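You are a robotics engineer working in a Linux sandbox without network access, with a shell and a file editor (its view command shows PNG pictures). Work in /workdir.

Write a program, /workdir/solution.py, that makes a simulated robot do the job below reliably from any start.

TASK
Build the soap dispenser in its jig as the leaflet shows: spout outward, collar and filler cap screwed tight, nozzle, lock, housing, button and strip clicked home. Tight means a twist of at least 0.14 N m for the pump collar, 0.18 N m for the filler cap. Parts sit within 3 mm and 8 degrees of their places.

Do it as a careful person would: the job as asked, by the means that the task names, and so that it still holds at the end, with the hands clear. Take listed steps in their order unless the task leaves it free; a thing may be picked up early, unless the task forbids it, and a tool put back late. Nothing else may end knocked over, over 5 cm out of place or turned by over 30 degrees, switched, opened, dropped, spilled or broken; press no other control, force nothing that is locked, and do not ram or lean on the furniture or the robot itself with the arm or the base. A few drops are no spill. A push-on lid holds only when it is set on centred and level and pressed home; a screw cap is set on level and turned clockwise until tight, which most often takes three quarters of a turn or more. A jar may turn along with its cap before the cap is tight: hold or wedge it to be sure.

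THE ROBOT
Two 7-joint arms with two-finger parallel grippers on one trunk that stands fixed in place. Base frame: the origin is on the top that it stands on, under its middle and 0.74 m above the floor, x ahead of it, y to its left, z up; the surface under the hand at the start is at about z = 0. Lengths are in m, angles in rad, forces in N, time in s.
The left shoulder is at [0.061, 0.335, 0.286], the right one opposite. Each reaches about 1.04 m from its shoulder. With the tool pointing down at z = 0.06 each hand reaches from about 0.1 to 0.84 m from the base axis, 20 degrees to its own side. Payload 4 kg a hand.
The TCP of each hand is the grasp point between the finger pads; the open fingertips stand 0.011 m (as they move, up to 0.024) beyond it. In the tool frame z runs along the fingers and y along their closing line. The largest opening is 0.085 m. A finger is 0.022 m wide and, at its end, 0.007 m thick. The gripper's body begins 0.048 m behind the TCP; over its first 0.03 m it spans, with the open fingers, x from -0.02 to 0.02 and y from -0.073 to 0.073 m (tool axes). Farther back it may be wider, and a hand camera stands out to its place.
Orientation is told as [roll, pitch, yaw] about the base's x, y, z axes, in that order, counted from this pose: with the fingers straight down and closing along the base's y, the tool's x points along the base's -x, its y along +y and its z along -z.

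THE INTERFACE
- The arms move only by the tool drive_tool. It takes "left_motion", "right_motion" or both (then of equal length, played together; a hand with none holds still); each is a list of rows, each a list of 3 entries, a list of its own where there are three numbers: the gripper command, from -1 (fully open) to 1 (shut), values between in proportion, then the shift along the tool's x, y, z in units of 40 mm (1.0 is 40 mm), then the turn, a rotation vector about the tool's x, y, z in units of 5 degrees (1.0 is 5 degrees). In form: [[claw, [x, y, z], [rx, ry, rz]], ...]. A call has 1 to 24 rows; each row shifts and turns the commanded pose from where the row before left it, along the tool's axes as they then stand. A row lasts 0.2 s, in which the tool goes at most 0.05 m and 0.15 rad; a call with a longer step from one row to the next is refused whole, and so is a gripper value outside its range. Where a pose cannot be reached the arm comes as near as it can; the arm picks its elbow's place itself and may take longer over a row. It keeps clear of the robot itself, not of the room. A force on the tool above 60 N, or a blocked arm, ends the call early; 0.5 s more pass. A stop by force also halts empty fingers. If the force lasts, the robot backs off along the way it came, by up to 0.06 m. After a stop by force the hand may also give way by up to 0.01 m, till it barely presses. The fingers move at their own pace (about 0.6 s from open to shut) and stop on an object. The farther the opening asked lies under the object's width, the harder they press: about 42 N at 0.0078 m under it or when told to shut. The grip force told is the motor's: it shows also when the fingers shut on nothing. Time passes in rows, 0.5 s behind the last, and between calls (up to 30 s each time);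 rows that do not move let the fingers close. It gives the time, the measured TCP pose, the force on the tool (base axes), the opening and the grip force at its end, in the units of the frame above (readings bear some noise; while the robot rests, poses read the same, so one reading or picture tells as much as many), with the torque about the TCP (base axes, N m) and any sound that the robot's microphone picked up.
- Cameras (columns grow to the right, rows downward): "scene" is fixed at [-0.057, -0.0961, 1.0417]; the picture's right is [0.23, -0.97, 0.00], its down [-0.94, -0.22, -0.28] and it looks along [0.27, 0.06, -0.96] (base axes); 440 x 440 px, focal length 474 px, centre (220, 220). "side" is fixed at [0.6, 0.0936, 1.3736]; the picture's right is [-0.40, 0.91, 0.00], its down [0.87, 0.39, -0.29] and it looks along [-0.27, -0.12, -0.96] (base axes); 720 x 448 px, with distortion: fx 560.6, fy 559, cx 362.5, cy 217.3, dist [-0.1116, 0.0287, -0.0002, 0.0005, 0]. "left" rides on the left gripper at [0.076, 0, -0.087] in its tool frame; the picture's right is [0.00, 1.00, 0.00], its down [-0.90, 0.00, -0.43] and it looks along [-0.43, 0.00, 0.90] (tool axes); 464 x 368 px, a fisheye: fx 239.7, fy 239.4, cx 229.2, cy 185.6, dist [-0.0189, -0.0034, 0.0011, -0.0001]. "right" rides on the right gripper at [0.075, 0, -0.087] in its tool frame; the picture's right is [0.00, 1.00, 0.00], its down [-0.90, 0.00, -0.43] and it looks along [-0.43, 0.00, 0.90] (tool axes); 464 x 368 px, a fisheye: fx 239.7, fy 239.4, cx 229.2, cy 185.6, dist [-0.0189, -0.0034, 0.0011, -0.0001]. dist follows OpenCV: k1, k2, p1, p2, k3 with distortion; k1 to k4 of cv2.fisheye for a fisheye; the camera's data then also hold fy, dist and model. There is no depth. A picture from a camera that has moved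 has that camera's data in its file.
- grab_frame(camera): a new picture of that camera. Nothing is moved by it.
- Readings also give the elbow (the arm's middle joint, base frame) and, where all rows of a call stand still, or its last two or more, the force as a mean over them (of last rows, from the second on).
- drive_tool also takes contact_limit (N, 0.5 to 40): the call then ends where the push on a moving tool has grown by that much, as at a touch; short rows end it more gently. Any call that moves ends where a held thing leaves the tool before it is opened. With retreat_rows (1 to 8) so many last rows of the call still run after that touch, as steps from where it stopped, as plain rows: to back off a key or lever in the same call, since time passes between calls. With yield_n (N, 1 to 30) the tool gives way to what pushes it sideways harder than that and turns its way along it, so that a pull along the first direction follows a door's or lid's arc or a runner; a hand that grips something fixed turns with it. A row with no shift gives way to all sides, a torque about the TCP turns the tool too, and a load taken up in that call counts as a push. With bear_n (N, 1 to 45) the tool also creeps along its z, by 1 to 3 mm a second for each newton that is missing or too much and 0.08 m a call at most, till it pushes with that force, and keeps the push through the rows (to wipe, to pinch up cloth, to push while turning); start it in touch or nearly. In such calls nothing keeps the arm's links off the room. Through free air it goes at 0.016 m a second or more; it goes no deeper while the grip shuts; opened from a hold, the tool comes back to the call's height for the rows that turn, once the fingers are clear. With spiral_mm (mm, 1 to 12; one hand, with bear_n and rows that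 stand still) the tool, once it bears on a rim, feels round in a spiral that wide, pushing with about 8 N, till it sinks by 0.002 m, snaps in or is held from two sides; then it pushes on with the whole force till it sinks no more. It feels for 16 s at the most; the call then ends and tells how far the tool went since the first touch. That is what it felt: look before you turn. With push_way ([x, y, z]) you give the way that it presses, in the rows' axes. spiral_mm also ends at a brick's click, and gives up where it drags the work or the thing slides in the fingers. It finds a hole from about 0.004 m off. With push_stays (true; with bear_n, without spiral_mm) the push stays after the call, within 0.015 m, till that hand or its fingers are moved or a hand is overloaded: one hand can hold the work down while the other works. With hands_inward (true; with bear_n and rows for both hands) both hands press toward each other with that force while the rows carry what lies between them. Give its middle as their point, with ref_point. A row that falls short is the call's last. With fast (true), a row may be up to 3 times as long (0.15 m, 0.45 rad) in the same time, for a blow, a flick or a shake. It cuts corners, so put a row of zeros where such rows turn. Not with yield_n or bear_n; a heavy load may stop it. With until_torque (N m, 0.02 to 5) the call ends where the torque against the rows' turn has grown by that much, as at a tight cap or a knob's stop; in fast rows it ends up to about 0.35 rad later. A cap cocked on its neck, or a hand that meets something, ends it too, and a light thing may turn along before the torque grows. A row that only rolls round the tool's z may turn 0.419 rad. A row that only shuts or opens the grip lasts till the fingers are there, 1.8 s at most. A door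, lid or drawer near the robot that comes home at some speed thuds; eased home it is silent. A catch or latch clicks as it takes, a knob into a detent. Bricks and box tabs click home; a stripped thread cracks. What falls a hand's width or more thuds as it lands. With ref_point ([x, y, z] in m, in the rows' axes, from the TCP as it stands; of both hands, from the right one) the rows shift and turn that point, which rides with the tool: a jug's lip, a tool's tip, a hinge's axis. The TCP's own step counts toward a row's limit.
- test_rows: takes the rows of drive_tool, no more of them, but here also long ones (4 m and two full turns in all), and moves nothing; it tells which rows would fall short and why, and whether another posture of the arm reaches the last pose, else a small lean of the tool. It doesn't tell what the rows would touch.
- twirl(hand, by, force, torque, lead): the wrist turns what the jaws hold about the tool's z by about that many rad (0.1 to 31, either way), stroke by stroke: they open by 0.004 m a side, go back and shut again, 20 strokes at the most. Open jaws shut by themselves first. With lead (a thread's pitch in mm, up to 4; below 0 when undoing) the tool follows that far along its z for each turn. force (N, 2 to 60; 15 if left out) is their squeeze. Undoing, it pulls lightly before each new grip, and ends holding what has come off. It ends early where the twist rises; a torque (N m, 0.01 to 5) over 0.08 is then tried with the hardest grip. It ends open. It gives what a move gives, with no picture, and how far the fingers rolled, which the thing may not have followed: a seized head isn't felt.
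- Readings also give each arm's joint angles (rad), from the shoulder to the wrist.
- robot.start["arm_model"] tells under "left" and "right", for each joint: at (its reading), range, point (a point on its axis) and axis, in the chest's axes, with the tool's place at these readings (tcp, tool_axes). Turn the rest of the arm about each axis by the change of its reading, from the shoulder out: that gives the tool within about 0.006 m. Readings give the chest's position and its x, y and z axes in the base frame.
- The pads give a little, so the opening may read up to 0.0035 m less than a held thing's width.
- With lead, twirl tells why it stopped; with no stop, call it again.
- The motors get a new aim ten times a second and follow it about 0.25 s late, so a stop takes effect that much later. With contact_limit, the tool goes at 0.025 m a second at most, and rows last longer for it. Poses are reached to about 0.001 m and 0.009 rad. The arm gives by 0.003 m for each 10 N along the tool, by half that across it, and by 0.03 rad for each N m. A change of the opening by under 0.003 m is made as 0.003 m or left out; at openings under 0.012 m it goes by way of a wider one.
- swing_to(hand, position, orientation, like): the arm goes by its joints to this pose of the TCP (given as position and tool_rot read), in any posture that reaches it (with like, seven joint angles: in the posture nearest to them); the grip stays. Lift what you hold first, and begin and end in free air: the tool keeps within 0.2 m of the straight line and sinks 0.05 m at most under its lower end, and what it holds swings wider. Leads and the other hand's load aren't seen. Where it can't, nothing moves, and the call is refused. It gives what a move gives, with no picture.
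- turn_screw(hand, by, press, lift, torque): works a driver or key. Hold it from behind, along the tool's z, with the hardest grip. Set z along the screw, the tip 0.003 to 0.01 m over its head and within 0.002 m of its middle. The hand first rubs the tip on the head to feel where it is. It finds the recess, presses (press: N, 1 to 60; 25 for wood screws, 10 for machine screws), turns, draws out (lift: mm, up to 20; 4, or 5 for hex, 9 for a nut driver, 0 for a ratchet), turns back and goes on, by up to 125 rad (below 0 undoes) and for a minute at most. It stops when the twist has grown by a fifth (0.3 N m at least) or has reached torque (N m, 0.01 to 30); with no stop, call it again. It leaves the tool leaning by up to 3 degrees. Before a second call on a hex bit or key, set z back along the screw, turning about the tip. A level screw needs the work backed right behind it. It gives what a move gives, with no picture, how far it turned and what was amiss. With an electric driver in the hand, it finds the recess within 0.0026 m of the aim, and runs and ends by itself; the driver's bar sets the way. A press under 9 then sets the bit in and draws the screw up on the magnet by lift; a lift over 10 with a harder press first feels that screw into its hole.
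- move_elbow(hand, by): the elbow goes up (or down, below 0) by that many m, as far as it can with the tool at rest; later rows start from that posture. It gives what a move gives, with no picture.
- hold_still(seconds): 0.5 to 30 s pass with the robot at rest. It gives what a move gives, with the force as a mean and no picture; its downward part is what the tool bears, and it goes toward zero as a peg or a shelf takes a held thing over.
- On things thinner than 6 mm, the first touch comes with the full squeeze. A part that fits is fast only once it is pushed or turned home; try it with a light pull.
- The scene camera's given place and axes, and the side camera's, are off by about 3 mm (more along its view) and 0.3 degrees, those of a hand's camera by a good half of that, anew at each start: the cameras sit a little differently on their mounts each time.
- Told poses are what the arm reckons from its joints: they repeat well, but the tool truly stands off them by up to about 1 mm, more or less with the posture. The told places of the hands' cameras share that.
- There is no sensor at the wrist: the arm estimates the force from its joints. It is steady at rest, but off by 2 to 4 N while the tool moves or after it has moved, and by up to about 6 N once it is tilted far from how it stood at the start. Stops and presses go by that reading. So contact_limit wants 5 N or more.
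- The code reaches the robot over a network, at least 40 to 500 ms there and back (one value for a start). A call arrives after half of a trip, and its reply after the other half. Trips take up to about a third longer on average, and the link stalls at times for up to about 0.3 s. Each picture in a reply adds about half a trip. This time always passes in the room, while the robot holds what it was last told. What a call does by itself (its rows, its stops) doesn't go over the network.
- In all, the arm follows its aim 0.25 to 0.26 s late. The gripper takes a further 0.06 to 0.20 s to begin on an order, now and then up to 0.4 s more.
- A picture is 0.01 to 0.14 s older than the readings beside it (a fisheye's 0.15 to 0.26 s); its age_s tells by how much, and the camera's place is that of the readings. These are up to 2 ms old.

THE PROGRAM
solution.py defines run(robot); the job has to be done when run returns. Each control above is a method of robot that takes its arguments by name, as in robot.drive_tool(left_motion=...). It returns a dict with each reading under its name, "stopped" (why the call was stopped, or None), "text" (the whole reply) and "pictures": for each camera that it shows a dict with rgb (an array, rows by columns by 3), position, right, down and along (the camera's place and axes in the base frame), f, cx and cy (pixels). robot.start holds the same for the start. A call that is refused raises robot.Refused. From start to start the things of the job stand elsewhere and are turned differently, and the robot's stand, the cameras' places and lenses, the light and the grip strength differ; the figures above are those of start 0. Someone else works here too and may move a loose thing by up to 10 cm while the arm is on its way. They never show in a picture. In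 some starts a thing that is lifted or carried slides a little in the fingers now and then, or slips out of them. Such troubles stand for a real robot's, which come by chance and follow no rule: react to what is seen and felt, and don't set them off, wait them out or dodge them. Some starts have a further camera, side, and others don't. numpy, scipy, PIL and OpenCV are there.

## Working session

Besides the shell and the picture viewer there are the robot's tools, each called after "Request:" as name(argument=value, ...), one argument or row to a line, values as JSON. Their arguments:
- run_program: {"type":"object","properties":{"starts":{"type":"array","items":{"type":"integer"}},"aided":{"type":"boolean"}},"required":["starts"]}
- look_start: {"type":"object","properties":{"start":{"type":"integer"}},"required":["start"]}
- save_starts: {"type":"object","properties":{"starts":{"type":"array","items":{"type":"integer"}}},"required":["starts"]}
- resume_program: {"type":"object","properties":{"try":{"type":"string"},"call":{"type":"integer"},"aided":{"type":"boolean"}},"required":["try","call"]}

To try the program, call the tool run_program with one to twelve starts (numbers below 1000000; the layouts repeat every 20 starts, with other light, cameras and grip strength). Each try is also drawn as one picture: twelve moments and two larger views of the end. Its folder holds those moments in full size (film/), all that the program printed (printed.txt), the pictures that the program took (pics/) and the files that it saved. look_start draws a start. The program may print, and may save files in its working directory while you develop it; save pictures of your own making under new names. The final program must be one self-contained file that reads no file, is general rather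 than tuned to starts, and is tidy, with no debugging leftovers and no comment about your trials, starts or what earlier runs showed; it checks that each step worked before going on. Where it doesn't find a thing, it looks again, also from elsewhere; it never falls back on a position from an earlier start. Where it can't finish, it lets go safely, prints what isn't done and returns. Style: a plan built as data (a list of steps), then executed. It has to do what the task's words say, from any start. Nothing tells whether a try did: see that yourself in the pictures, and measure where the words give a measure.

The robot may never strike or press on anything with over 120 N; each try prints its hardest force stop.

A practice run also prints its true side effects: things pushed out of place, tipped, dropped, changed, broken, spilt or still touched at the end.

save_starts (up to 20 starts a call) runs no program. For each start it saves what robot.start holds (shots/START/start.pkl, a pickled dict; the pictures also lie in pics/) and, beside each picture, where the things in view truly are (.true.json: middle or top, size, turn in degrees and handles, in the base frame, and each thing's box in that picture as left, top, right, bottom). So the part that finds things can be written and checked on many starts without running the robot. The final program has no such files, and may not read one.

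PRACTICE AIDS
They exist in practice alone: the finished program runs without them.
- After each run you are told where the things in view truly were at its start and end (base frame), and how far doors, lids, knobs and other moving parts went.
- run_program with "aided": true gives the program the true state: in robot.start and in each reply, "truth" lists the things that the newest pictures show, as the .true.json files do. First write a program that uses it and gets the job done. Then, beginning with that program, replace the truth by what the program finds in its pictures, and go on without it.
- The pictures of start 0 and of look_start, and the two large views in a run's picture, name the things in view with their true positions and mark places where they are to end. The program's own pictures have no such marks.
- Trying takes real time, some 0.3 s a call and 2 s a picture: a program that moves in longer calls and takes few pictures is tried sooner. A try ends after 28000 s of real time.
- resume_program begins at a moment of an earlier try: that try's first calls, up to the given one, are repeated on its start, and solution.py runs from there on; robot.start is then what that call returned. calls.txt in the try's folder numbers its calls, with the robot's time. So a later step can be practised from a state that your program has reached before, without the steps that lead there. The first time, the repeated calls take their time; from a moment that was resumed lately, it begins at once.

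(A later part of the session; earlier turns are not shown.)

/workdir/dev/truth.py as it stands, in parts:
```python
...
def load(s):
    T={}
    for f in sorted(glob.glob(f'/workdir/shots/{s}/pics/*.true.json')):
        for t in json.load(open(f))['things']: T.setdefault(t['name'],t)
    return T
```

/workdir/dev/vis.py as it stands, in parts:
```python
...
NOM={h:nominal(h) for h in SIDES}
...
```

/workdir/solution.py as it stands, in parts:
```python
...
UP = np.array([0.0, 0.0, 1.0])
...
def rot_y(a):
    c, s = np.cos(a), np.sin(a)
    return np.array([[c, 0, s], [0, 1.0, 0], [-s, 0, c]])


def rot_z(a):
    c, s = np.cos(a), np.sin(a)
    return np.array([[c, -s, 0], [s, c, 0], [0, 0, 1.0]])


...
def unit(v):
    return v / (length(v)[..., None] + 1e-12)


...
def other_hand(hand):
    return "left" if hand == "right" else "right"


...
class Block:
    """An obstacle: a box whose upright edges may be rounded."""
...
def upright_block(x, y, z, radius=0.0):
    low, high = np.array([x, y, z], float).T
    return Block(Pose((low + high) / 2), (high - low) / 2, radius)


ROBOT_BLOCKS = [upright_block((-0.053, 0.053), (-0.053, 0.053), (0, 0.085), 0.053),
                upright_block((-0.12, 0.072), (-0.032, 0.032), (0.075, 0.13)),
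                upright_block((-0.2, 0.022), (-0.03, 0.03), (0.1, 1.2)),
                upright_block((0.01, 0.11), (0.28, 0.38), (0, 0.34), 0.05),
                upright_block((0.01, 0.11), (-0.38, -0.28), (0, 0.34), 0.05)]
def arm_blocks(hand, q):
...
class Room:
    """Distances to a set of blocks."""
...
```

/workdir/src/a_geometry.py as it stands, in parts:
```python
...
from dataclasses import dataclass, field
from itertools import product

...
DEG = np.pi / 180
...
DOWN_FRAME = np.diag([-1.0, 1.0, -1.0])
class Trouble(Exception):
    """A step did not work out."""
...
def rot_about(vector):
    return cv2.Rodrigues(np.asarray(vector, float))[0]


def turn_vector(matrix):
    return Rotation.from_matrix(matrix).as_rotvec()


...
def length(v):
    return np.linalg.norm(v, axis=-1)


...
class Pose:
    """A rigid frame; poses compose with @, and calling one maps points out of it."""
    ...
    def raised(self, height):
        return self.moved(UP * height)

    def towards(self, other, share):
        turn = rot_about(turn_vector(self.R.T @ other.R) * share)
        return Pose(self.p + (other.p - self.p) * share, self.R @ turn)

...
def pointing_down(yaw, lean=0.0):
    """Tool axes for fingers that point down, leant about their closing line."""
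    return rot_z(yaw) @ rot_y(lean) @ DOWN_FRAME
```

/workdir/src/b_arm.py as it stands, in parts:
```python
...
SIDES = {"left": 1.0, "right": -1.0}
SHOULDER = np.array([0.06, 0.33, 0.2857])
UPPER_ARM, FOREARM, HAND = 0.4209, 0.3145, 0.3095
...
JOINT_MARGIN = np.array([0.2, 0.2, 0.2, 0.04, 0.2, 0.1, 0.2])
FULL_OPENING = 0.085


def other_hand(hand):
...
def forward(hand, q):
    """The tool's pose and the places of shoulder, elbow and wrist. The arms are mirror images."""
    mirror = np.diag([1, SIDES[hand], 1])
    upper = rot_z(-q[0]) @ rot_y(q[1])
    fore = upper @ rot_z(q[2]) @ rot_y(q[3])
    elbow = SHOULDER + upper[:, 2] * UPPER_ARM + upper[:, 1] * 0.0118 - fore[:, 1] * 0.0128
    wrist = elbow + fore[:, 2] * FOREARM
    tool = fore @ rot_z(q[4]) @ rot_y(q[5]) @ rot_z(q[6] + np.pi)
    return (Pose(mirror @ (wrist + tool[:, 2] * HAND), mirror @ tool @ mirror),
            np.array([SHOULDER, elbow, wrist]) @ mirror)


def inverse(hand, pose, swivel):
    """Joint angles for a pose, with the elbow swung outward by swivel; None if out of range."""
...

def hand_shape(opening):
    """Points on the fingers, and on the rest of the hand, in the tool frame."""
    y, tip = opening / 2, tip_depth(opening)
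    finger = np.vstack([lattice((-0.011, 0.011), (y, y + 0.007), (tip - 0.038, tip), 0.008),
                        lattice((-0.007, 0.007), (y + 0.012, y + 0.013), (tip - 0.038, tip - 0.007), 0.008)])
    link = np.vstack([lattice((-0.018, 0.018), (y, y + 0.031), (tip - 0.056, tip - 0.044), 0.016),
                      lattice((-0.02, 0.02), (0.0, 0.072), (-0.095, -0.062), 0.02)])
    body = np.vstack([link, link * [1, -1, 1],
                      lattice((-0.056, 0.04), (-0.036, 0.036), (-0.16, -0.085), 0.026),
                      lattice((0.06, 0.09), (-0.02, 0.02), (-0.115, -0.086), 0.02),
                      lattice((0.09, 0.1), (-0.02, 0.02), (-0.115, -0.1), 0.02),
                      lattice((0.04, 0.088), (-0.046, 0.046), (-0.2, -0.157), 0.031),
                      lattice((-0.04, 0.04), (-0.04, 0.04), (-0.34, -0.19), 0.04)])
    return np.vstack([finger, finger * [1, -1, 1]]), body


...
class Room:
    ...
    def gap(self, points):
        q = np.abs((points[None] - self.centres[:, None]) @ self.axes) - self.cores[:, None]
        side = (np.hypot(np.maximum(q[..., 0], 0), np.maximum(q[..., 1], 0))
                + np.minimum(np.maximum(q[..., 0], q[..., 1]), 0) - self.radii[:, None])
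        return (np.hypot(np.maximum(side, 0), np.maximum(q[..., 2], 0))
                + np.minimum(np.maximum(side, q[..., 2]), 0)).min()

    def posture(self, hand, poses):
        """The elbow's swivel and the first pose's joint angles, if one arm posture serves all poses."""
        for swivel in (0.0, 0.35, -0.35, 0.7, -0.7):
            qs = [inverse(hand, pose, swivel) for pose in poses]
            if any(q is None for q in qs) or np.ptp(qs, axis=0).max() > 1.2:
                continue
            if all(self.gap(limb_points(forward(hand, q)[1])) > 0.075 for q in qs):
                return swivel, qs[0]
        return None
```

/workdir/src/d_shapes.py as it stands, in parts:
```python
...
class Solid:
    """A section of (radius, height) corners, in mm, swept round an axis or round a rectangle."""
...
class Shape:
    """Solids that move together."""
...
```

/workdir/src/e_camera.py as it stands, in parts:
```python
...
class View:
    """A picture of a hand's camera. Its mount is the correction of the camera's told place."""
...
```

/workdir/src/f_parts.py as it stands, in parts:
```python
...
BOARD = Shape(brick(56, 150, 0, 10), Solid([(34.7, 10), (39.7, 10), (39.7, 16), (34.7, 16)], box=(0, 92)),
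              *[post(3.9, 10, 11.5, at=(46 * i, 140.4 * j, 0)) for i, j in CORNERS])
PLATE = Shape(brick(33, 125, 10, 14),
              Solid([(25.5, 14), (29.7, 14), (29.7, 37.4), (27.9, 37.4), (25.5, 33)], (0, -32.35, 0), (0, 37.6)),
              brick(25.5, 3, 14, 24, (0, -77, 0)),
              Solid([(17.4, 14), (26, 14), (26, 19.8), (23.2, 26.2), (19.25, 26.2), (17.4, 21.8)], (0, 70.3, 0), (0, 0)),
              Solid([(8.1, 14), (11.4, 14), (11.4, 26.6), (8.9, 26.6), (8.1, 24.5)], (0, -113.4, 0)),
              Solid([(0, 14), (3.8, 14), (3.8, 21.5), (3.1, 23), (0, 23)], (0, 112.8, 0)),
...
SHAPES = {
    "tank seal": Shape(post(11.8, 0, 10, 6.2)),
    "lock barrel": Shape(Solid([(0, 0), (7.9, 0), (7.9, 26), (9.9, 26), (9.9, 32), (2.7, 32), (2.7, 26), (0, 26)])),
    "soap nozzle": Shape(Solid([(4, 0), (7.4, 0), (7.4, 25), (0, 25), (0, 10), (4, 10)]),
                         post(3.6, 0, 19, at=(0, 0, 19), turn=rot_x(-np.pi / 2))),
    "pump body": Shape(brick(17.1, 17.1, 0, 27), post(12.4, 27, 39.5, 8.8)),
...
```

```bash
cd /workdir && python3 - <<'E'
import re
s=open('src/b_arm.py').read()
s=s.replace("elbow = SHOULDER + upper[:, 2] * UPPER_ARM + upper[:, 1] * 0.0118 - fore[:, 1] * 0.0128","elbow = SHOULDER + upper[:, 2] * UPPER_ARM")
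s=s.replace("def hand_shape(opening):","@lru_cache(maxsize=64)\ndef hand_shape(opening):")
s=s.replace('''    def posture(self, hand, poses):
        """The elbow's swivel and the first pose's joint angles, if one arm posture serves all poses."""''','''    def hand_gaps(self, tool, opening):
        return [self.gap(tool(points)) for points in hand_shape(round(opening, 3))]

    def posture(self, hand, poses):
        """The joint angles for each pose, if one posture of the arm serves them all."""''')
s=s.replace("                return swivel, qs[0]\n","                return qs\n")
s=s.rstrip('\n')+'''


def joint_path(hand, start, goal, q_start, q_goal, step):
    """Poses from start to goal as an even turn of all joints gives them, but at an even climb."""
    def pose_at(share):
        tool = forward(hand, q_start + share * (q_goal - q_start))[0]
        tool.p[2] = start.p[2] + share * (goal.p[2] - start.p[2])
        return tool

    poses = [pose_at(share) for share in np.linspace(0, 1, 9)]
    pace = max(max(length(b.p - a.p) / step, length(turn_vector(a.R.T @ b.R)) / TURN_STEP)
               for a, b in zip(poses, poses[1:]))
    return [pose_at(share) for share in np.linspace(0, 1, int(8.4 * pace) + 2)[1:-1]] + [goal]
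'''
s=s.replace("FULL_OPENING = 0.085\n","FULL_OPENING = 0.085\nTURN_STEP = 0.14\n")
open('src/b_arm.py','w').write(s)
s=open('src/a_geometry.py').read()
s=s.replace("from itertools import product","from functools import lru_cache\nfrom itertools import product")
s=s.replace('''    def towards(''','''    def at_least(self, height):
        return self.raised(max(0.0, height - self.p[2]))

    def towards(''')
open('src/a_geometry.py','w').write(s)
E
cat > src/c_drive.py <<'E'


# ---------------------------------------------------------------- driving

STILL = [0.0, 0.0, 0.0]


class Slipped(Trouble):
    """The part has left the fingers."""


class Arm:
    """One arm: keeps its commanded pose and turns poses into rows."""

    def __init__(self, rig, hand):
        self.rig, self.hand = rig, hand
        self.claw = -1.0
        self.aim = self.pose
        self.mount = Pose()
        self.load = None

    def reading(self, name):
        return self.rig.readings[f"{self.hand}_{name}"]

    @property
    def pose(self):
        turn = Rotation.from_euler("xyz", self.reading("tool_rot")).as_matrix()
        return Pose(self.reading("position"), turn @ DOWN_FRAME)

    @property
    def joints(self):
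        return np.array(self.reading("joint angles"))

    @property
    def width(self):
        return self.reading("width")

    @property
    def force(self):
        return np.array(self.reading("wrist_force"))

    def rows(self, path, step, turn_step=TURN_STEP):
        rows = []
        for start, goal in zip([self.aim] + path, path):
            turn = turn_vector(start.R.T @ goal.R)
            n = max(1, int(np.ceil(max(length(goal.p - start.p) / step, length(turn) / turn_step))))
            shift = (goal.p - start.p) / n
            rows += [[self.claw, ((start.R @ rot_about(turn * i / n)).T @ shift / 0.04).tolist(),
                      (turn / n / (5 * DEG)).tolist()] for i in range(n)]
        return rows

    def drive(self, rows, **options):
        for first in range(0, len(rows), 24):
            reply = self.rig.call("drive_tool", **{f"{self.hand}_motion": rows[first:first + 24]}, **options)
            if reply["stopped"]:
                self.halted(reply["stopped"])
                break
        return reply

    def halted(self, why):
        self.aim = self.pose
        if "left the tool" in why:
            raise Slipped("it slipped out of the fingers")

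    def go(self, *path, step=0.04):
        """Goes through free air, straight from pose to pose."""
        stop = self.drive(self.rows(list(path), step))["stopped"]
        goal, here = path[-1], self.pose
        if stop or length(here.p - goal.p) > 0.006 or length(turn_vector(here.R.T @ goal.R)) > 0.04:
            self.aim = here
            raise Trouble(f"the {self.hand} hand did not get through: {stop or 'it fell short'}")
        self.aim = goal

    def in_reach(self, path):
        waypoints = path[::-1 - len(path) // 20][::-1]
        reply = self.rig.call("test_rows", **{f"{self.hand}_motion": self.rows(waypoints, 9.0, 9.0)})
        return "every row is in reach" in reply["text"]

    def swing(self, goal, joints):
        angles = Rotation.from_matrix(goal.R @ DOWN_FRAME).as_euler("xyz")
        stop = self.rig.call("swing_to", hand=self.hand, position=goal.p.tolist(),
                             orientation=angles.tolist(), like=joints.tolist())["stopped"]
        if stop:
            self.halted(stop)
            raise Trouble(f"the {self.hand} arm was stopped on its way: {stop}")
        self.aim = goal

    def jaws(self, opening):
        self.claw = float(np.clip(1 - 2 * opening / FULL_OPENING, -1, 1))
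        self.drive([[self.claw, STILL, STILL]])

    def look(self):
        picture = self.rig.call("grab_frame", camera=self.hand)["pictures"][self.hand]
        return View(picture, self.pose, self.width, self.mount)


class Rig:
    """The robot with its newest readings."""

    def __init__(self, robot):
        self.robot = robot
        self.readings = dict(robot.start)
        self.arms = {hand: Arm(self, hand) for hand in SIDES}

    def call(self, control, **arguments):
        try:
            reply = getattr(self.robot, control)(**arguments)
        except self.robot.Refused as refusal:
            raise Trouble(f"{control} was refused: {refusal}") from None
        self.readings.update(reply)
        return reply
E
cat > /tmp/k.py <<'E'
exec(open('/workdir/dev/vis.py').read())
import pickle
for h,ys in (('right',(-0.30,-0.06)),('left',(0.16,0.38))):
    for x in (0.19,0.45):
        for y in ys:
            print(h,x,y,[inverse(h,Pose([x,y,0.3],pointing_down(np.pi)),sw) for sw in (0,)])
for s in range(20):
    st=pickle.load(open(f'/workdir/shots/{s}/start.pkl','rb'))
    print(s,st['left_position'],st['right_position'],np.round(st['left_tool_rot'],2),np.round(st['right_tool_rot'],2),st['left_joint angles'][6],st['right_joint angles'][6],'side' in st['pictures'])
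print(NOM['left'].p,NOM['left'].R)
E
python3 /tmp/k.py
```

```text
right 0.19 -0.3 [array([ 0.23, -0.43, -0.  ,  2.19, -0.  ,  1.38, -0.23])]
right 0.19 -0.06 [array([ 1.12,  0.  , -0.  ,  1.88,  0.  ,  1.26, -1.12])]
right 0.45 -0.3 [array([ 0.08,  0.21, -0.  ,  1.64,  0.  ,  1.29, -0.08])]
right 0.45 -0.06 [array([ 0.61,  0.41, -0.  ,  1.37,  0.  ,  1.37, -0.61])]
left 0.19 0.16 [array([ 0.92, -0.21,  0.  ,  2.06,  0.  ,  1.29, -0.92])]
left 0.19 0.38 [array([-0.37, -0.41,  0.  ,  2.18,  0.  ,  1.37,  0.37])]
left 0.45 0.16 [array([ 0.41,  0.29,  0.  ,  1.53, -0.  ,  1.32, -0.41])]
left 0.45 0.38 [array([-0.13,  0.22,  0.  ,  1.63, -0.  ,  1.29,  0.13])]
0 [0.4469, 0.1081, 0.2845] [0.4728, -0.2676, 0.3008] [0. 0. 0.] [ 0. -0.  0.] 2.423 2.388 True
1 [0.4129, 0.2022, 0.3472] [0.429, -0.1653, 0.2775] [0. 0. 0.] [0. 0. 0.] 2.468 2.466 True
2 [0.459, 0.0287, 0.2546] [0.5097, -0.4597, 0.2652] [0. 0. 0.] [0. 0. 0.] 2.487 -2.492 True
3 [0.5415, 0.0447, 0.2816] [0.5207, -0.3744, 0.2663] [0. 0. 0.] [ 0. -0.  0.] 2.414 -2.597 True
4 [0.471, 0.4805, 0.2956] [0.3754, -0.0234, 0.3375] [0. 0. 0.] [ 0.  0. -0.] -2.588 2.37 True
5 [0.3987, 0.3699, 0.3143] [0.3758, -0.0206, 0.3078] [ 0. -0.  0.] [0. 0. 0.] 2.525 2.354 True
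6 [0.5432, 0.0102, 0.3406] [0.5005, -0.4033, 0.3365] [0. 0. 0.] [0. 0. 0.] 2.47 -2.618 True
7 [0.489, 0.2362, 0.2794] [0.4903, -0.2344, 0.2949] [-0.  0.  0.] [0. 0. 0.] 2.354 2.534 True
8 [0.5419, 0.0294, 0.3384] [0.4587, -0.3873, 0.3209] [ 0.  0. -0.] [ 0. -0.  0.] 2.498 -2.564 True
9 [0.3593, 0.1123, 0.354] [0.4919, -0.2316, 0.2501] [0. 0. 0.] [0. 0. 0.] 2.438 2.496 True
10 [0.4797, 0.4042, 0.2822] [0.4565, -0.054, 0.2579] [0. 0. 0.] [ 0. -0.  0.] -2.602 2.382 True
11 [0.5366, 0.0856, 0.2804] [0.354, -0.2948, 0.3534] [-0.  0.  0.] [ 0. -0.  0.] 2.485 2.306 True
12 [0.4261, 0.3364, 0.3334] [0.454, -0.0726, 0.2932] [ 0. -0.  0.] [0. 0. 0.] 2.513 2.435 True
13 [0.4068, 0.2141, 0.3159] [0.4328, -0.1549, 0.3533] [ 0.  0. -0.] [ 0.    0.   -0.01] 2.464 2.487 True
14 [0.5502, 0.453, 0.271] [0.4404, -0.1342, 0.3497] [0. 0. 0.] [ 0. -0.  0.] -2.553 2.499 True
15 [0.5171, 0.1682, 0.2561] [0.4726, -0.2682, 0.3132] [-0.  0.  0.] [0. 0. 0.] 2.478 2.417 True
16 [0.4185, 0.1906, 0.2956] [0.4675, -0.2768, 0.2539] [0. 0. 0.] [0. 0. 0.] 2.595 2.623 True
17 [0.423, 0.1801, 0.3242] [0.4234, -0.1817, 0.3246] [0. 0. 0.] [0. 0. 0.] 2.573 2.464 True
18 [0.4653, 0.2804, 0.3172] [0.4489, -0.099, 0.2818] [-0.  0.  0.] [0. 0. 0.] 2.611 2.412 True
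19 [0.5422, 0.0367, 0.2808] [0.4275, -0.3361, 0.2965] [0. 0. 0.] [ 0. -0.  0.] 2.405 2.328 True
[ 0.08  0.   -0.09] [[-0.   -0.9  -0.43]
 [ 1.    0.   -0.  ]
 [ 0.   -0.43  0.9 ]]
```

```bash
cd /workdir && cat > src/g_bench.py <<'E'


# ---------------------------------------------------------------- what is known of the workplace

def blocks_of(shape, pose):
    return [Block(pose @ solid.pose @ Pose((solid.low + solid.high) / 2), (solid.high - solid.low) / 2,
                  solid.high[0] if solid.box is None else 0.0) for solid in shape.solids]


class Bench:
    """The jig, the leaflet and the parts: loose ones in the base frame, seated ones in the plate's."""

    def __init__(self):
        self.board = self.plate = self.leaflet = None
        self.loose, self.seated = {}, {}

    def assembly(self):
        return [(PLATE, Pose())] + [(SHAPES[name], pose) for name, pose in self.seated.items()]

    def fixtures(self):
        found = [] if self.leaflet is None else [(LEAFLET, self.leaflet)]
        if self.board is not None:
            found += [(BOARD, self.board)] + [(shape, self.plate @ pose) for shape, pose in self.assembly()]
        return found

    def things(self, but=None):
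        return self.fixtures() + [(SHAPES[name], pose) for name, pose in self.loose.items() if name != but]

    def blocks(self, but=None):
        blocks = ROBOT_BLOCKS + [block for thing in self.things(but) for block in blocks_of(*thing)]
        if self.board is not None:
            blocks += [Block(self.board @ block.pose, block.half) for block in SURROUNDINGS]
        return blocks
E
cat >> src/f_parts.py <<'E'
LEAFLET = Shape(Solid([(0, -100), (160, -100), (160, 0), (0, 0)], (89.5, 0, 132.6), (0, 50), rot_y(-56 * DEG)))
SURROUNDINGS = [upright_block((0.375, 1), (-2, 2), (0, 2)), upright_block((-1, 1), (0.61, 1), (0, 2)),
                upright_block((0.15, 1), (-1, -0.42), (0, 0.28))]
E
cat > dev/mover.py <<'E'


PARK = {hand: Pose((0.36, 0.38 * side, 0.485), pointing_down(side * np.pi / 2)) for hand, side in SIDES.items()}
LEVELS = (0.06, 0.08, 0.1, 0.12, 0.15, 0.2, 0.3, 0.4)


class Mover:
    """Takes the hands from place to place; while one works, the other is parked."""

    def __init__(self, rig, bench):
        self.rig, self.bench = rig, bench

    def room(self, hand, but=None):
        other = other_hand(hand)
        return Room(self.bench.blocks(but) + arm_blocks(other, inverse(other, PARK[other], 0.0)))

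    def draw_in(self):
        """Brings both arms from any start to their parking places."""
        for hand, arm in self.rig.arms.items():
            shoulder = SHOULDER * [1, SIDES[hand], 0]
            high = arm.aim.at_least(0.38)
            arm.go(high, Pose(shoulder + 0.32 * unit(high.p * [1, 1, 0] - shoulder) + UP * high.p[2], high.R))
        for hand, arm in self.rig.arms.items():
            arm.swing(PARK[hand], inverse(hand, PARK[hand], 0.0))

    def take(self, hand):
        """The arm that is to work next."""
        idle = self.rig.arms[other_hand(hand)]
        if length(idle.aim.p - PARK[idle.hand].p) > 0.02:
            self.travel(idle, PARK[idle.hand])
        return self.rig.arms[hand]

    def way(self, arm, goal, levels):
        """The lowest clear path between the places over the hand and over the goal, with its last joint angles."""
        room = self.room(arm.hand)
        points = np.vstack(hand_shape(round(arm.width, 3)) + ((arm.load.points,) if arm.load else ()))
        headroom, step = (0.04, 0.03) if arm.load else (0.065, 0.045)
        for level in levels:
            start, end = arm.aim.at_least(level), goal.at_least(level)
            if min(start(points)[:, 2].min(), end(points)[:, 2].min()) < headroom:
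                continue
            first, last = room.posture(arm.hand, [start]), room.posture(arm.hand, [end, goal])
            if first is None or last is None:
                continue
            path = [start] + joint_path(arm.hand, start, end, first[0], last[0], step)
            margin = min(0.014, *[room.gap(pose.at_least(0.3)(points)) - 0.001 for pose in (start, end)])
            if all(room.gap(pose(points)) > margin for pose in path):
                return path, last[0]
        return None, None

    def travel(self, arm, goal):
        path, joints = self.way(arm, goal, LEVELS)
        if path is None:
            raise Trouble(f"there is no clear way for the {arm.hand} hand")
        arm.go(path[0], step=0.025)
        if arm.in_reach(path[1:]):
            arm.go(*path[1:], step=0.049)
        else:
            log('NOT IN REACH', arm.hand, arm.joints, joints)
        d=arm.joints-joints
        log('travel', arm.hand, len(path), path[-1].p, 'dq', np.round(d,2), 'elbow', np.round(forward(arm.hand,arm.joints)[1][1]-forward(arm.hand,joints)[1][1],3))
        if arm.aim is not path[-1] or abs(d).max() > 0.8:
            arm.go(arm.aim.at_least(0.15))
            arm.swing(goal.at_least(0.15), self.room(arm.hand).posture(arm.hand, [goal.at_least(0.15), goal])[0])
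        arm.go(goal, step=0.03)
E
python3 - <<'E'
s=open('/workdir/src/c_drive.py').read()
s=s.replace('''        stop = self.drive(self.rows(list(path), step))["stopped"]
        goal, here = path[-1], self.pose
''','''        goal = path[-1]
        if len(path) == 1 and np.allclose(goal.p, self.aim.p) and np.allclose(goal.R, self.aim.R):
            return
        stop = self.drive(self.rows(list(path), step, 1.06 * TURN_STEP))["stopped"]
        here = self.pose
''')
open('/workdir/src/c_drive.py','w').write(s)
E
cat > dev/truthpose.py <<'E'
import pickle, time
np.set_printoptions(suppress=True,linewidth=200)
LOG=open('log.txt','a')
def log(*a):
    print(*[np.round(x,4) if isinstance(x,np.ndarray) else (round(float(x),4) if isinstance(x,float) else x) for x in a],file=LOG,flush=True)
def true_pose(t):
    n=t['name']; c=np.array(t['centre']); yaw=t['yaw']*DEG
    if n=='leaflet': return Pose(c*[1,1,0],rot_z(yaw+np.pi/2))@Pose([-0.097,0,0])
    if n=='back plate': return Pose(c*[1,1,0],rot_z(yaw+np.pi/2))
    sh=SHAPES[n]; R=rot_z(yaw+np.pi/2)
    if t['tilt']>45: R=rot_z(yaw-np.pi/2)@rot_y(t['tilt']*DEG)@rot_z(np.pi if n=='soap nozzle' else 0)
    return Pose(c-R@sh.middle,R)
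E
cat > dev/e8.py <<'E'
def run(robot):
    rig=Rig(robot); bench=Bench(); mv=Mover(rig,bench); T={}; shots=[]; t0=time.time()
    def see(r):
        for t in r.get('truth',[]): T[t['name']]=t
    def snap(arm,tag):
        r=rig.call('grab_frame',camera=arm.hand); see(r); shots.append((tag,arm.hand,arm.pose.p,arm.pose.R,arm.width,r['truth'],r['pictures'][arm.hand]))
    see(robot.start); mv.draw_in()
    for h,ys in (('right',(-0.30,-0.06)),('left',(0.38,0.16))):
        arm=mv.take(h)
        for x,y in ((0.45,ys[0]),(0.19,ys[0]),(0.19,ys[1]),(0.45,ys[1])):
            mv.travel(arm,Pose([x,y,0.3],pointing_down(np.pi))); snap(arm,'survey')
    for h in ('left','right'):
        if 'back plate' not in T:
            arm=mv.take(h); mv.travel(arm,Pose([0.3,0.03,0.2],pointing_down(np.pi))); snap(arm,'extra')
        if 'leaflet' not in T:
            arm=mv.take(h); mv.travel(arm,Pose([0.4,0.03,0.3],pointing_down(0))); snap(arm,'extra')
        bench.board=bench.plate=true_pose(T['back plate']); bench.leaflet=true_pose(T['leaflet']) if 'leaflet' in T else None
        bench.loose={n:true_pose(t) for n,t in T.items() if n in SHAPES}
        arm=mv.take(h)
        for k in range(4):
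            mv.travel(arm,Pose(bench.plate.p+UP*0.11,pointing_down(SIDES[h]*(k*85-10)*DEG))); snap(arm,'roll')
        for n in sorted(bench.loose,key=lambda n:bench.loose[n].p[1]):
            c=np.array(T[n]['centre'])*[1,1,0]
            if (c[1]>0.03)!=(h=='left'): continue
            room=mv.room(h); best=None
            for yaw in range(0,360,30):
                R=pointing_down(yaw*DEG); P=Pose(c+UP*0.11-R@[0.07,0,0],R)
                if room.posture(h,[P]) and min(room.hand_gaps(P,0.085))>0.02:
                    cost=length(turn_vector(arm.aim.R.T@R))
                    if best is None or cost<best[0]: best=(cost,P)
            if best is None: log('no look',n); continue
            try: mv.travel(arm,best[1]); snap(arm,n)
            except Trouble as e: log(n,e)
    mv.take('left'); pickle.dump((T,shots),open('data.pkl','wb')); print('t',rig.readings['t'],time.time()-t0)
E
cat src/*.py dev/truthpose.py dev/mover.py dev/e8.py > solution.py
cat > /tmp/mock.py <<'E'
import pickle,runpy,os,sys,numpy as np,time
from scipy.spatial.transform import Rotation as Ro
os.makedirs('/tmp/mk',exist_ok=True); os.chdir('/tmp/mk'); open('log.txt','w')
S=int(sys.argv[1]) if len(sys.argv)>1 else 18
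G=runpy.run_path('/workdir/solution.py')
class R:
    class Refused(Exception): pass
    def __init__(s):
        s.start=pickle.load(open(f'/workdir/shots/{S}/start.pkl','rb')); s.r=dict(s.start); s.r['text']=''; s.r['stopped']=None
        sys.path.insert(0,'/workdir/dev'); from truth import load; s.start['truth']=list(load(S).values())
    def swing_to(s,hand,position,orientation,like):
        s.r[hand+'_position']=position; s.r[hand+'_tool_rot']=orientation; s.r[hand+'_joint angles']=like; return s.r
    def test_rows(s,**k):
        assert all(0<len(v)<=24 for v in k.values()); return {'text':'every row is in reach'}
    def drive_tool(s,**k):
        D=np.diag([-1,1,-1.])
        for h in ('left','right'):
            for c,d,t in k.get(h+'_motion',[]):
                assert np.linalg.norm(d)<=1.25 and np.linalg.norm(t)*np.pi/36<=0.15,(d,t)
                M=Ro.from_euler('xyz',s.r[h+'_tool_rot']).as_matrix()@D
                s.r[h+'_position']=np.array(s.r[h+'_position'])+M@d*0.04; M=M@Ro.from_rotvec(np.array(t)*np.pi/36).as_matrix(); s.r[h+'_tool_rot']=Ro.from_matrix(M@D).as_euler('xyz')
                q=G['inverse'](h,G['Pose'](s.r[h+'_position'],M),0); s.r['t']+=0.2
                if q is not None: s.r[h+'_joint angles']=q
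        s.r['t']+=0.7
        return s.r
    def grab_frame(s,camera): return {'pictures':{camera:None},'truth':[]}
    def twirl(s,**k): return s.r
    def hold_still(s,**k): return s.r
G['run'](R())
E
python3 /tmp/mock.py 18; tail -30 /tmp/mk/log.txt; python3 /tmp/mock.py 5;  grep -v travel /tmp/mk/log.txt
```

```text
t 126.90000000000106 0.9736793041229248
travel right 8 [ 0.45 -0.06  0.3 ] dq [ 0. -0. -0.  0.  0. -0.  0.] elbow [-0.  0.  0.]
travel right 13 [ 0.36  -0.38   0.485] dq [ 0.  0. -0. -0.  0.  0.  0.] elbow [0. 0. 0.]
travel left 13 [0.45 0.38 0.3 ] dq [-0.  0. -0.  0. -0.  0.  0.] elbow [0. 0. 0.]
travel left 8 [0.19 0.38 0.3 ] dq [-0.  0. -0.  0. -0.  0.  0.] elbow [ 0. -0.  0.]
travel left 8 [0.19 0.16 0.3 ] dq [-0.  0.  0.  0.  0. -0. -0.] elbow [-0.  0.  0.]
travel left 8 [0.45 0.16 0.3 ] dq [-0.  0. -0.  0.  0. -0. -0.] elbow [0. 0. 0.]
travel left 26 [0.366 0.03  0.11 ] dq [-0. -0.  0.  0. -0. -0. -0.] elbow [0. 0. 0.]
travel left 13 [0.366 0.03  0.11 ] dq [-0. -0.  0.  0. -0. -0. -0.] elbow [0. 0. 0.]
travel left 13 [0.366 0.03  0.11 ] dq [-0. -0.  0.  0. -0. -0. -0.] elbow [0. 0. 0.]
travel left 13 [0.366 0.03  0.11 ] dq [-0. -0. -0.  0. -0. -0. -0.] elbow [0. 0. 0.]
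travel left 3 [0.448  0.0374 0.11  ] dq [-0. -0.  0.  0. -0. -0. -0.] elbow [-0.  0.  0.]
travel left 4 [0.427  0.1424 0.11  ] dq [-0. -0. -0.  0.  0. -0. -0.] elbow [-0.  0.  0.]
travel left 7 [0.218  0.1544 0.11  ] dq [ 0.  0. -0. -0.  0.  0. -0.] elbow [-0. -0. -0.]
travel left 5 [0.36   0.1704 0.11  ] dq [ 0. -0. -0.  0.  0. -0. -0.] elbow [-0.  0.  0.]
travel left 4 [0.271  0.2254 0.11  ] dq [ 0. -0.  0.  0.  0.  0. -0.] elbow [-0.  0.  0.]
travel left 3 [0.319  0.2754 0.11  ] dq [ 0. -0. -0.  0.  0. -0. -0.] elbow [-0. -0.  0.]
travel left 5 [0.459  0.2794 0.11  ] dq [-0. -0. -0.  0.  0. -0. -0.] elbow [-0.  0.  0.]
travel left 21 [0.36  0.38  0.485] dq [ 0.  0. -0.  0.  0. -0. -0.] elbow [0. 0. 0.]
travel right 16 [0.366 0.03  0.11 ] dq [ 0. -0. -0.  0. -0. -0.  0.] elbow [-0. -0.  0.]
travel right 13 [0.366 0.03  0.11 ] dq [ 0. -0. -0.  0. -0. -0.  0.] elbow [-0. -0.  0.]
travel right 13 [0.366 0.03  0.11 ] dq [ 0. -0.  0.  0. -0. -0.  0.] elbow [-0. -0.  0.]
travel right 13 [0.366 0.03  0.11 ] dq [ 0. -0. -0.  0. -0. -0.  0.] elbow [-0. -0.  0.]
travel right 8 [ 0.452  -0.2164  0.11  ] dq [ 0.  0.  0. -0. -0.  0.  0.] elbow [ 0.  0. -0.]
travel right 42 [ 0.209  -0.1604  0.11  ] dq [ 0.79 -0.1   1.08 -0.07 -0.6  -0.06  0.12] elbow [-0.07   0.072  0.013]
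travel right 50 [ 0.519  -0.0724  0.11  ] dq [ 0.  0.  0. -0.  0.  0.  0.] elbow [ 0.  0. -0.]
travel right 49 [ 0.293  -0.0064  0.11  ] dq [ 0.42 -0.06  0.66 -0.04 -0.48 -0.05 -0.02] elbow [-0.073  0.055  0.013]
travel right 4 [ 0.188  -0.0074  0.11  ] dq [ 0.27  0.01  0.75 -0.2  -0.51  0.02  0.29] elbow [-0.034  0.041 -0.002]
travel right 3 [0.225  0.0516 0.11  ] dq [ 0.18 -0.08  0.63  0.02 -0.47 -0.07  0.17] elbow [-0.049  0.005  0.018]
travel right 50 [0.516  0.0596 0.11  ] dq [ 0.  0. -0. -0. -0.  0.  0.] elbow [ 0.  0. -0.]
travel right 29 [ 0.36  -0.38   0.485] dq [ 0.  0. -0. -0.  0. -0.  0.] elbow [ 0. -0. -0.]
t 107.50000000000084 0.8343441486358643
no look pump collar
no look pump housing
no look filler sieve
```

Request:
run_program(
  starts=[105,110,113,102],
  aided=true,
)

```text
start 105: the program ran to its end; ended at 160 s after 112 calls; force stops 0; side effects: none; picture: runs/018_start105/film.png
truly, at the start (base frame, m): pump body middle [0.369, 0.371, 0.02], turned -65.0 degrees; check valve middle [0.171, 0.061, 0.011], turned -47.0 degrees; pump spring middle [0.155, -0.009, 0.011], turned -87.0 degrees; blue piston middle [0.365, 0.311, 0.02], turned 50.0 degrees; tank seal middle [0.106, 0.133, 0.005], turned 83.0 degrees; soap tank middle [0.212, -0.274, 0.028], turned -54.0 degrees; filler sieve middle [0.07, -0.196, 0.011], turned 148.0 degrees; pump collar middle [0.055, 0.131, 0.007], turned 59.0 degrees; soap nozzle middle [0.163, 0.157, 0.006], turned -128.0 degrees; lock barrel middle [0.142, -0.052, 0.009], turned -159.0 degrees; pump housing middle [0.16, 0.273, 0.024], turned 19.0 degrees; push button middle [0.225, 0.393, 0.008], turned 99.0 degrees; filler cap middle [0.061, -0.072, 0.009], turned -179.0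 degrees; front strip middle [0.095, -0.139, 0.006], turned -13.0 degrees; leaflet middle [0.48, -0.081, 0.133], turned -103.0 degrees; back plate middle [0.266, 0.03, 0.024], turned -90.0 degrees
truly, at the end (base frame, m): pump body middle [0.369, 0.371, 0.02], turned -65.0 degrees; check valve middle [0.171, 0.061, 0.011], turned -47.0 degrees; pump spring middle [0.155, -0.009, 0.011], turned -87.0 degrees; blue piston middle [0.365, 0.311, 0.02], turned 50.0 degrees; tank seal middle [0.106, 0.133, 0.005], turned 83.0 degrees; soap tank middle [0.212, -0.274, 0.028], turned -54.0 degrees; filler sieve middle [0.07, -0.196, 0.011], turned 148.0 degrees; pump collar middle [0.055, 0.131, 0.007], turned 59.0 degrees; soap nozzle middle [0.163, 0.157, 0.006], turned -128.0 degrees; lock barrel middle [0.142, -0.052, 0.009], turned -159.0 degrees; pump housing middle [0.16, 0.273, 0.024], turned 19.0 degrees; push button middle [0.225, 0.393, 0.008], turned 99.0 degrees; filler cap middle [0.061, -0.072, 0.009], turned -179.0 degrees; front strip middle [0.095, -0.139, 0.006], turned -13.0 degrees
t 160.1 227.17604970932007

start 110: the program ran to its end; ended at 125 s after 107 calls; force stops 0; side effects: none; picture: runs/018_start110/film.png
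truly, at the start (base frame, m): pump body middle [0.396, 0.254, 0.02], turned -6.0 degrees; check valve middle [0.279, 0.013, 0.011], turned 70.0 degrees; pump spring middle [0.491, 0.351, 0.011], turned -69.0 degrees; blue piston middle [0.49, 0.275, 0.02], turned -79.0 degrees; tank seal middle [0.345, -0.18, 0.005], turned 68.0 degrees; soap tank middle [0.463, -0.29, 0.028], turned -18.0 degrees; filler sieve middle [0.35, -0.01, 0.011], turned 11.0 degrees; pump collar middle [0.318, 0.333, 0.007], turned 102.0 degrees; soap nozzle middle [0.197, 0.199, 0.006], turned -174.0 degrees; lock barrel middle [0.289, 0.149, 0.009], turned 95.0 degrees; pump housing middle [0.526, 0.042, 0.024], turned -176.0 degrees; push button middle [0.435, 0.408, 0.008], turned -38.0 degrees; filler cap middle [0.192, 0.003, 0.009], turned -140.0 degrees; front strip middle [0.53, -0.112, 0.006], turned -103.0 degrees; back plate middle [0.416, 0.03, 0.024], turned -90.0 degrees; leaflet middle [0.669, 0.096, 0.133], turned -90.0 degrees
truly, at the end (base frame, m): pump body middle [0.396, 0.254, 0.02], turned -6.0 degrees; check valve middle [0.279, 0.013, 0.011], turned 70.0 degrees; pump spring middle [0.491, 0.351, 0.011], turned -69.0 degrees; blue piston middle [0.49, 0.275, 0.02], turned -79.0 degrees; tank seal middle [0.345, -0.18, 0.005], turned 68.0 degrees; soap tank middle [0.463, -0.29, 0.028], turned -18.0 degrees; filler sieve middle [0.35, -0.01, 0.011], turned 11.0 degrees; pump collar middle [0.318, 0.333, 0.007], turned 102.0 degrees; soap nozzle middle [0.197, 0.199, 0.006], turned -174.0 degrees; lock barrel middle [0.289, 0.149, 0.009], turned 95.0 degrees; pump housing middle [0.526, 0.042, 0.024], turned -176.0 degrees; push button middle [0.435, 0.408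, 0.008], turned -38.0 degrees; filler cap middle [0.192, 0.003, 0.009], turned -140.0 degrees; front strip middle [0.53, -0.112, 0.006], turned -103.0 degrees
t 124.9 189.13346123695374

start 113: the program ran to its end; ended at 127 s after 103 calls; force stops 0; side effects: none; picture: runs/018_start113/film.png
truly, at the start (base frame, m): pump body middle [0.239, 0.164, 0.02], turned 34.0 degrees; check valve middle [0.137, 0.164, 0.011], turned 49.0 degrees; pump spring middle [0.336, -0.104, 0.011], turned -84.0 degrees; blue piston middle [0.513, 0.171, 0.02], turned 167.0 degrees; tank seal middle [0.297, 0.019, 0.005], turned -69.0 degrees; soap tank middle [0.54, -0.042, 0.028], turned 90.0 degrees; filler sieve middle [0.262, 0.072, 0.011], turned 43.0 degrees; pump collar middle [0.3, 0.139, 0.007], turned 167.0 degrees; soap nozzle middle [0.388, 0.274, 0.006], turned -26.0 degrees; lock barrel middle [0.349, 0.019, 0.009], turned 80.0 degrees; pump housing middle [0.329, 0.376, 0.024], turned 116.0 degrees; push button middle [0.167, 0.337, 0.008], turned -77.0 degrees; filler cap middle [0.569, -0.19, 0.009], turned 84.0 degrees; front strip middle [0.169, -0.046, 0.006], turned -75.0 degrees; leaflet middle [0.688, 0.099, 0.133], turned -90.0 degrees; back plate middle [0.416, 0.08, 0.024], turned -90.0 degrees
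truly, at the end (base frame, m): pump body middle [0.239, 0.164, 0.02], turned 34.0 degrees; check valve middle [0.137, 0.164, 0.011], turned 49.0 degrees; pump spring middle [0.336, -0.104, 0.011], turned -84.0 degrees; blue piston middle [0.513, 0.171, 0.02], turned 167.0 degrees; tank seal middle [0.297, 0.019, 0.005], turned -69.0 degrees; soap tank middle [0.54, -0.042, 0.028], turned 90.0 degrees; filler sieve middle [0.262, 0.072, 0.011], turned 43.0 degrees; pump collar middle [0.3, 0.139, 0.007], turned 167.0 degrees; soap nozzle middle [0.388, 0.274, 0.006], turned -26.0 degrees; lock barrel middle [0.349, 0.019, 0.009], turned 80.0 degrees; pump housing middle [0.329, 0.376, 0.024], turned 116.0 degrees; push button middle [0.167, 0.337, 0.008], turned -77.0 degrees; filler cap middle [0.569, -0.19, 0.009], turned 84.0 degrees; front strip middle [0.169, -0.046, 0.006], turned -75.0 degrees
t 127.2 188.41836524009705

start 102: the program ran to its end; ended at 131 s after 104 calls; force stops 0; side effects: none; picture: runs/018_start102/film.png
truly, at the start (base frame, m): pump body middle [0.094, 0.029, 0.02], turned -169.0 degrees; check valve middle [0.167, 0.164, 0.011], turned 108.0 degrees; pump spring middle [0.367, 0.208, 0.011], turned -35.0 degrees; blue piston middle [0.237, -0.165, 0.02], turned -79.0 degrees; tank seal middle [0.437, -0.21, 0.005], turned 117.0 degrees; soap tank middle [0.211, 0.02, 0.028], turned 39.0 degrees; filler sieve middle [0.173, -0.207, 0.011], turned 175.0 degrees; pump collar middle [0.19, 0.266, 0.007], turned 28.0 degrees; soap nozzle middle [0.211, 0.173, 0.006], turned 52.0 degrees; lock barrel middle [0.477, 0.011, 0.009], turned -55.0 degrees; pump housing middle [0.547, 0.26, 0.024], turned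 -55.0 degrees; push button middle [0.408, 0.339, 0.008], turned 80.0 degrees; filler cap middle [0.47, -0.101, 0.009], turned -88.0 degrees; front strip middle [0.403, -0.288, 0.006], turned -135.0 degrees; pressure gauge middle [0.396, -0.46, 0.026], turned -90.0 degrees; leaflet middle [0.64, -0.02, 0.133], turned -90.0 degrees
truly, at the end (base frame, m): pump body middle [0.094, 0.029, 0.02], turned -169.0 degrees; check valve middle [0.167, 0.164, 0.011], turned 108.0 degrees; pump spring middle [0.367, 0.208, 0.011], turned -35.0 degrees; blue piston middle [0.237, -0.165, 0.02], turned -79.0 degrees; tank seal middle [0.437, -0.21, 0.005], turned 117.0 degrees; soap tank middle [0.211, 0.02, 0.028], turned 39.0 degrees; filler sieve middle [0.173, -0.207, 0.011], turned 175.0 degrees; pump collar middle [0.19, 0.266, 0.007], turned 28.0 degrees; soap nozzle middle [0.211, 0.173, 0.006], turned 52.0 degrees; lock barrel middle [0.477, 0.011, 0.009], turned -55.0 degrees; pump housing middle [0.547, 0.26, 0.024], turned -55.0 degrees; push button middle [0.408, 0.339, 0.008], turned 80.0 degrees; filler cap middle [0.47, -0.101, 0.009], turned -88.0 degrees; front strip middle [0.403, -0.288, 0.006], turned -135.0 degrees
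t 130.6 188.24943494796753
```

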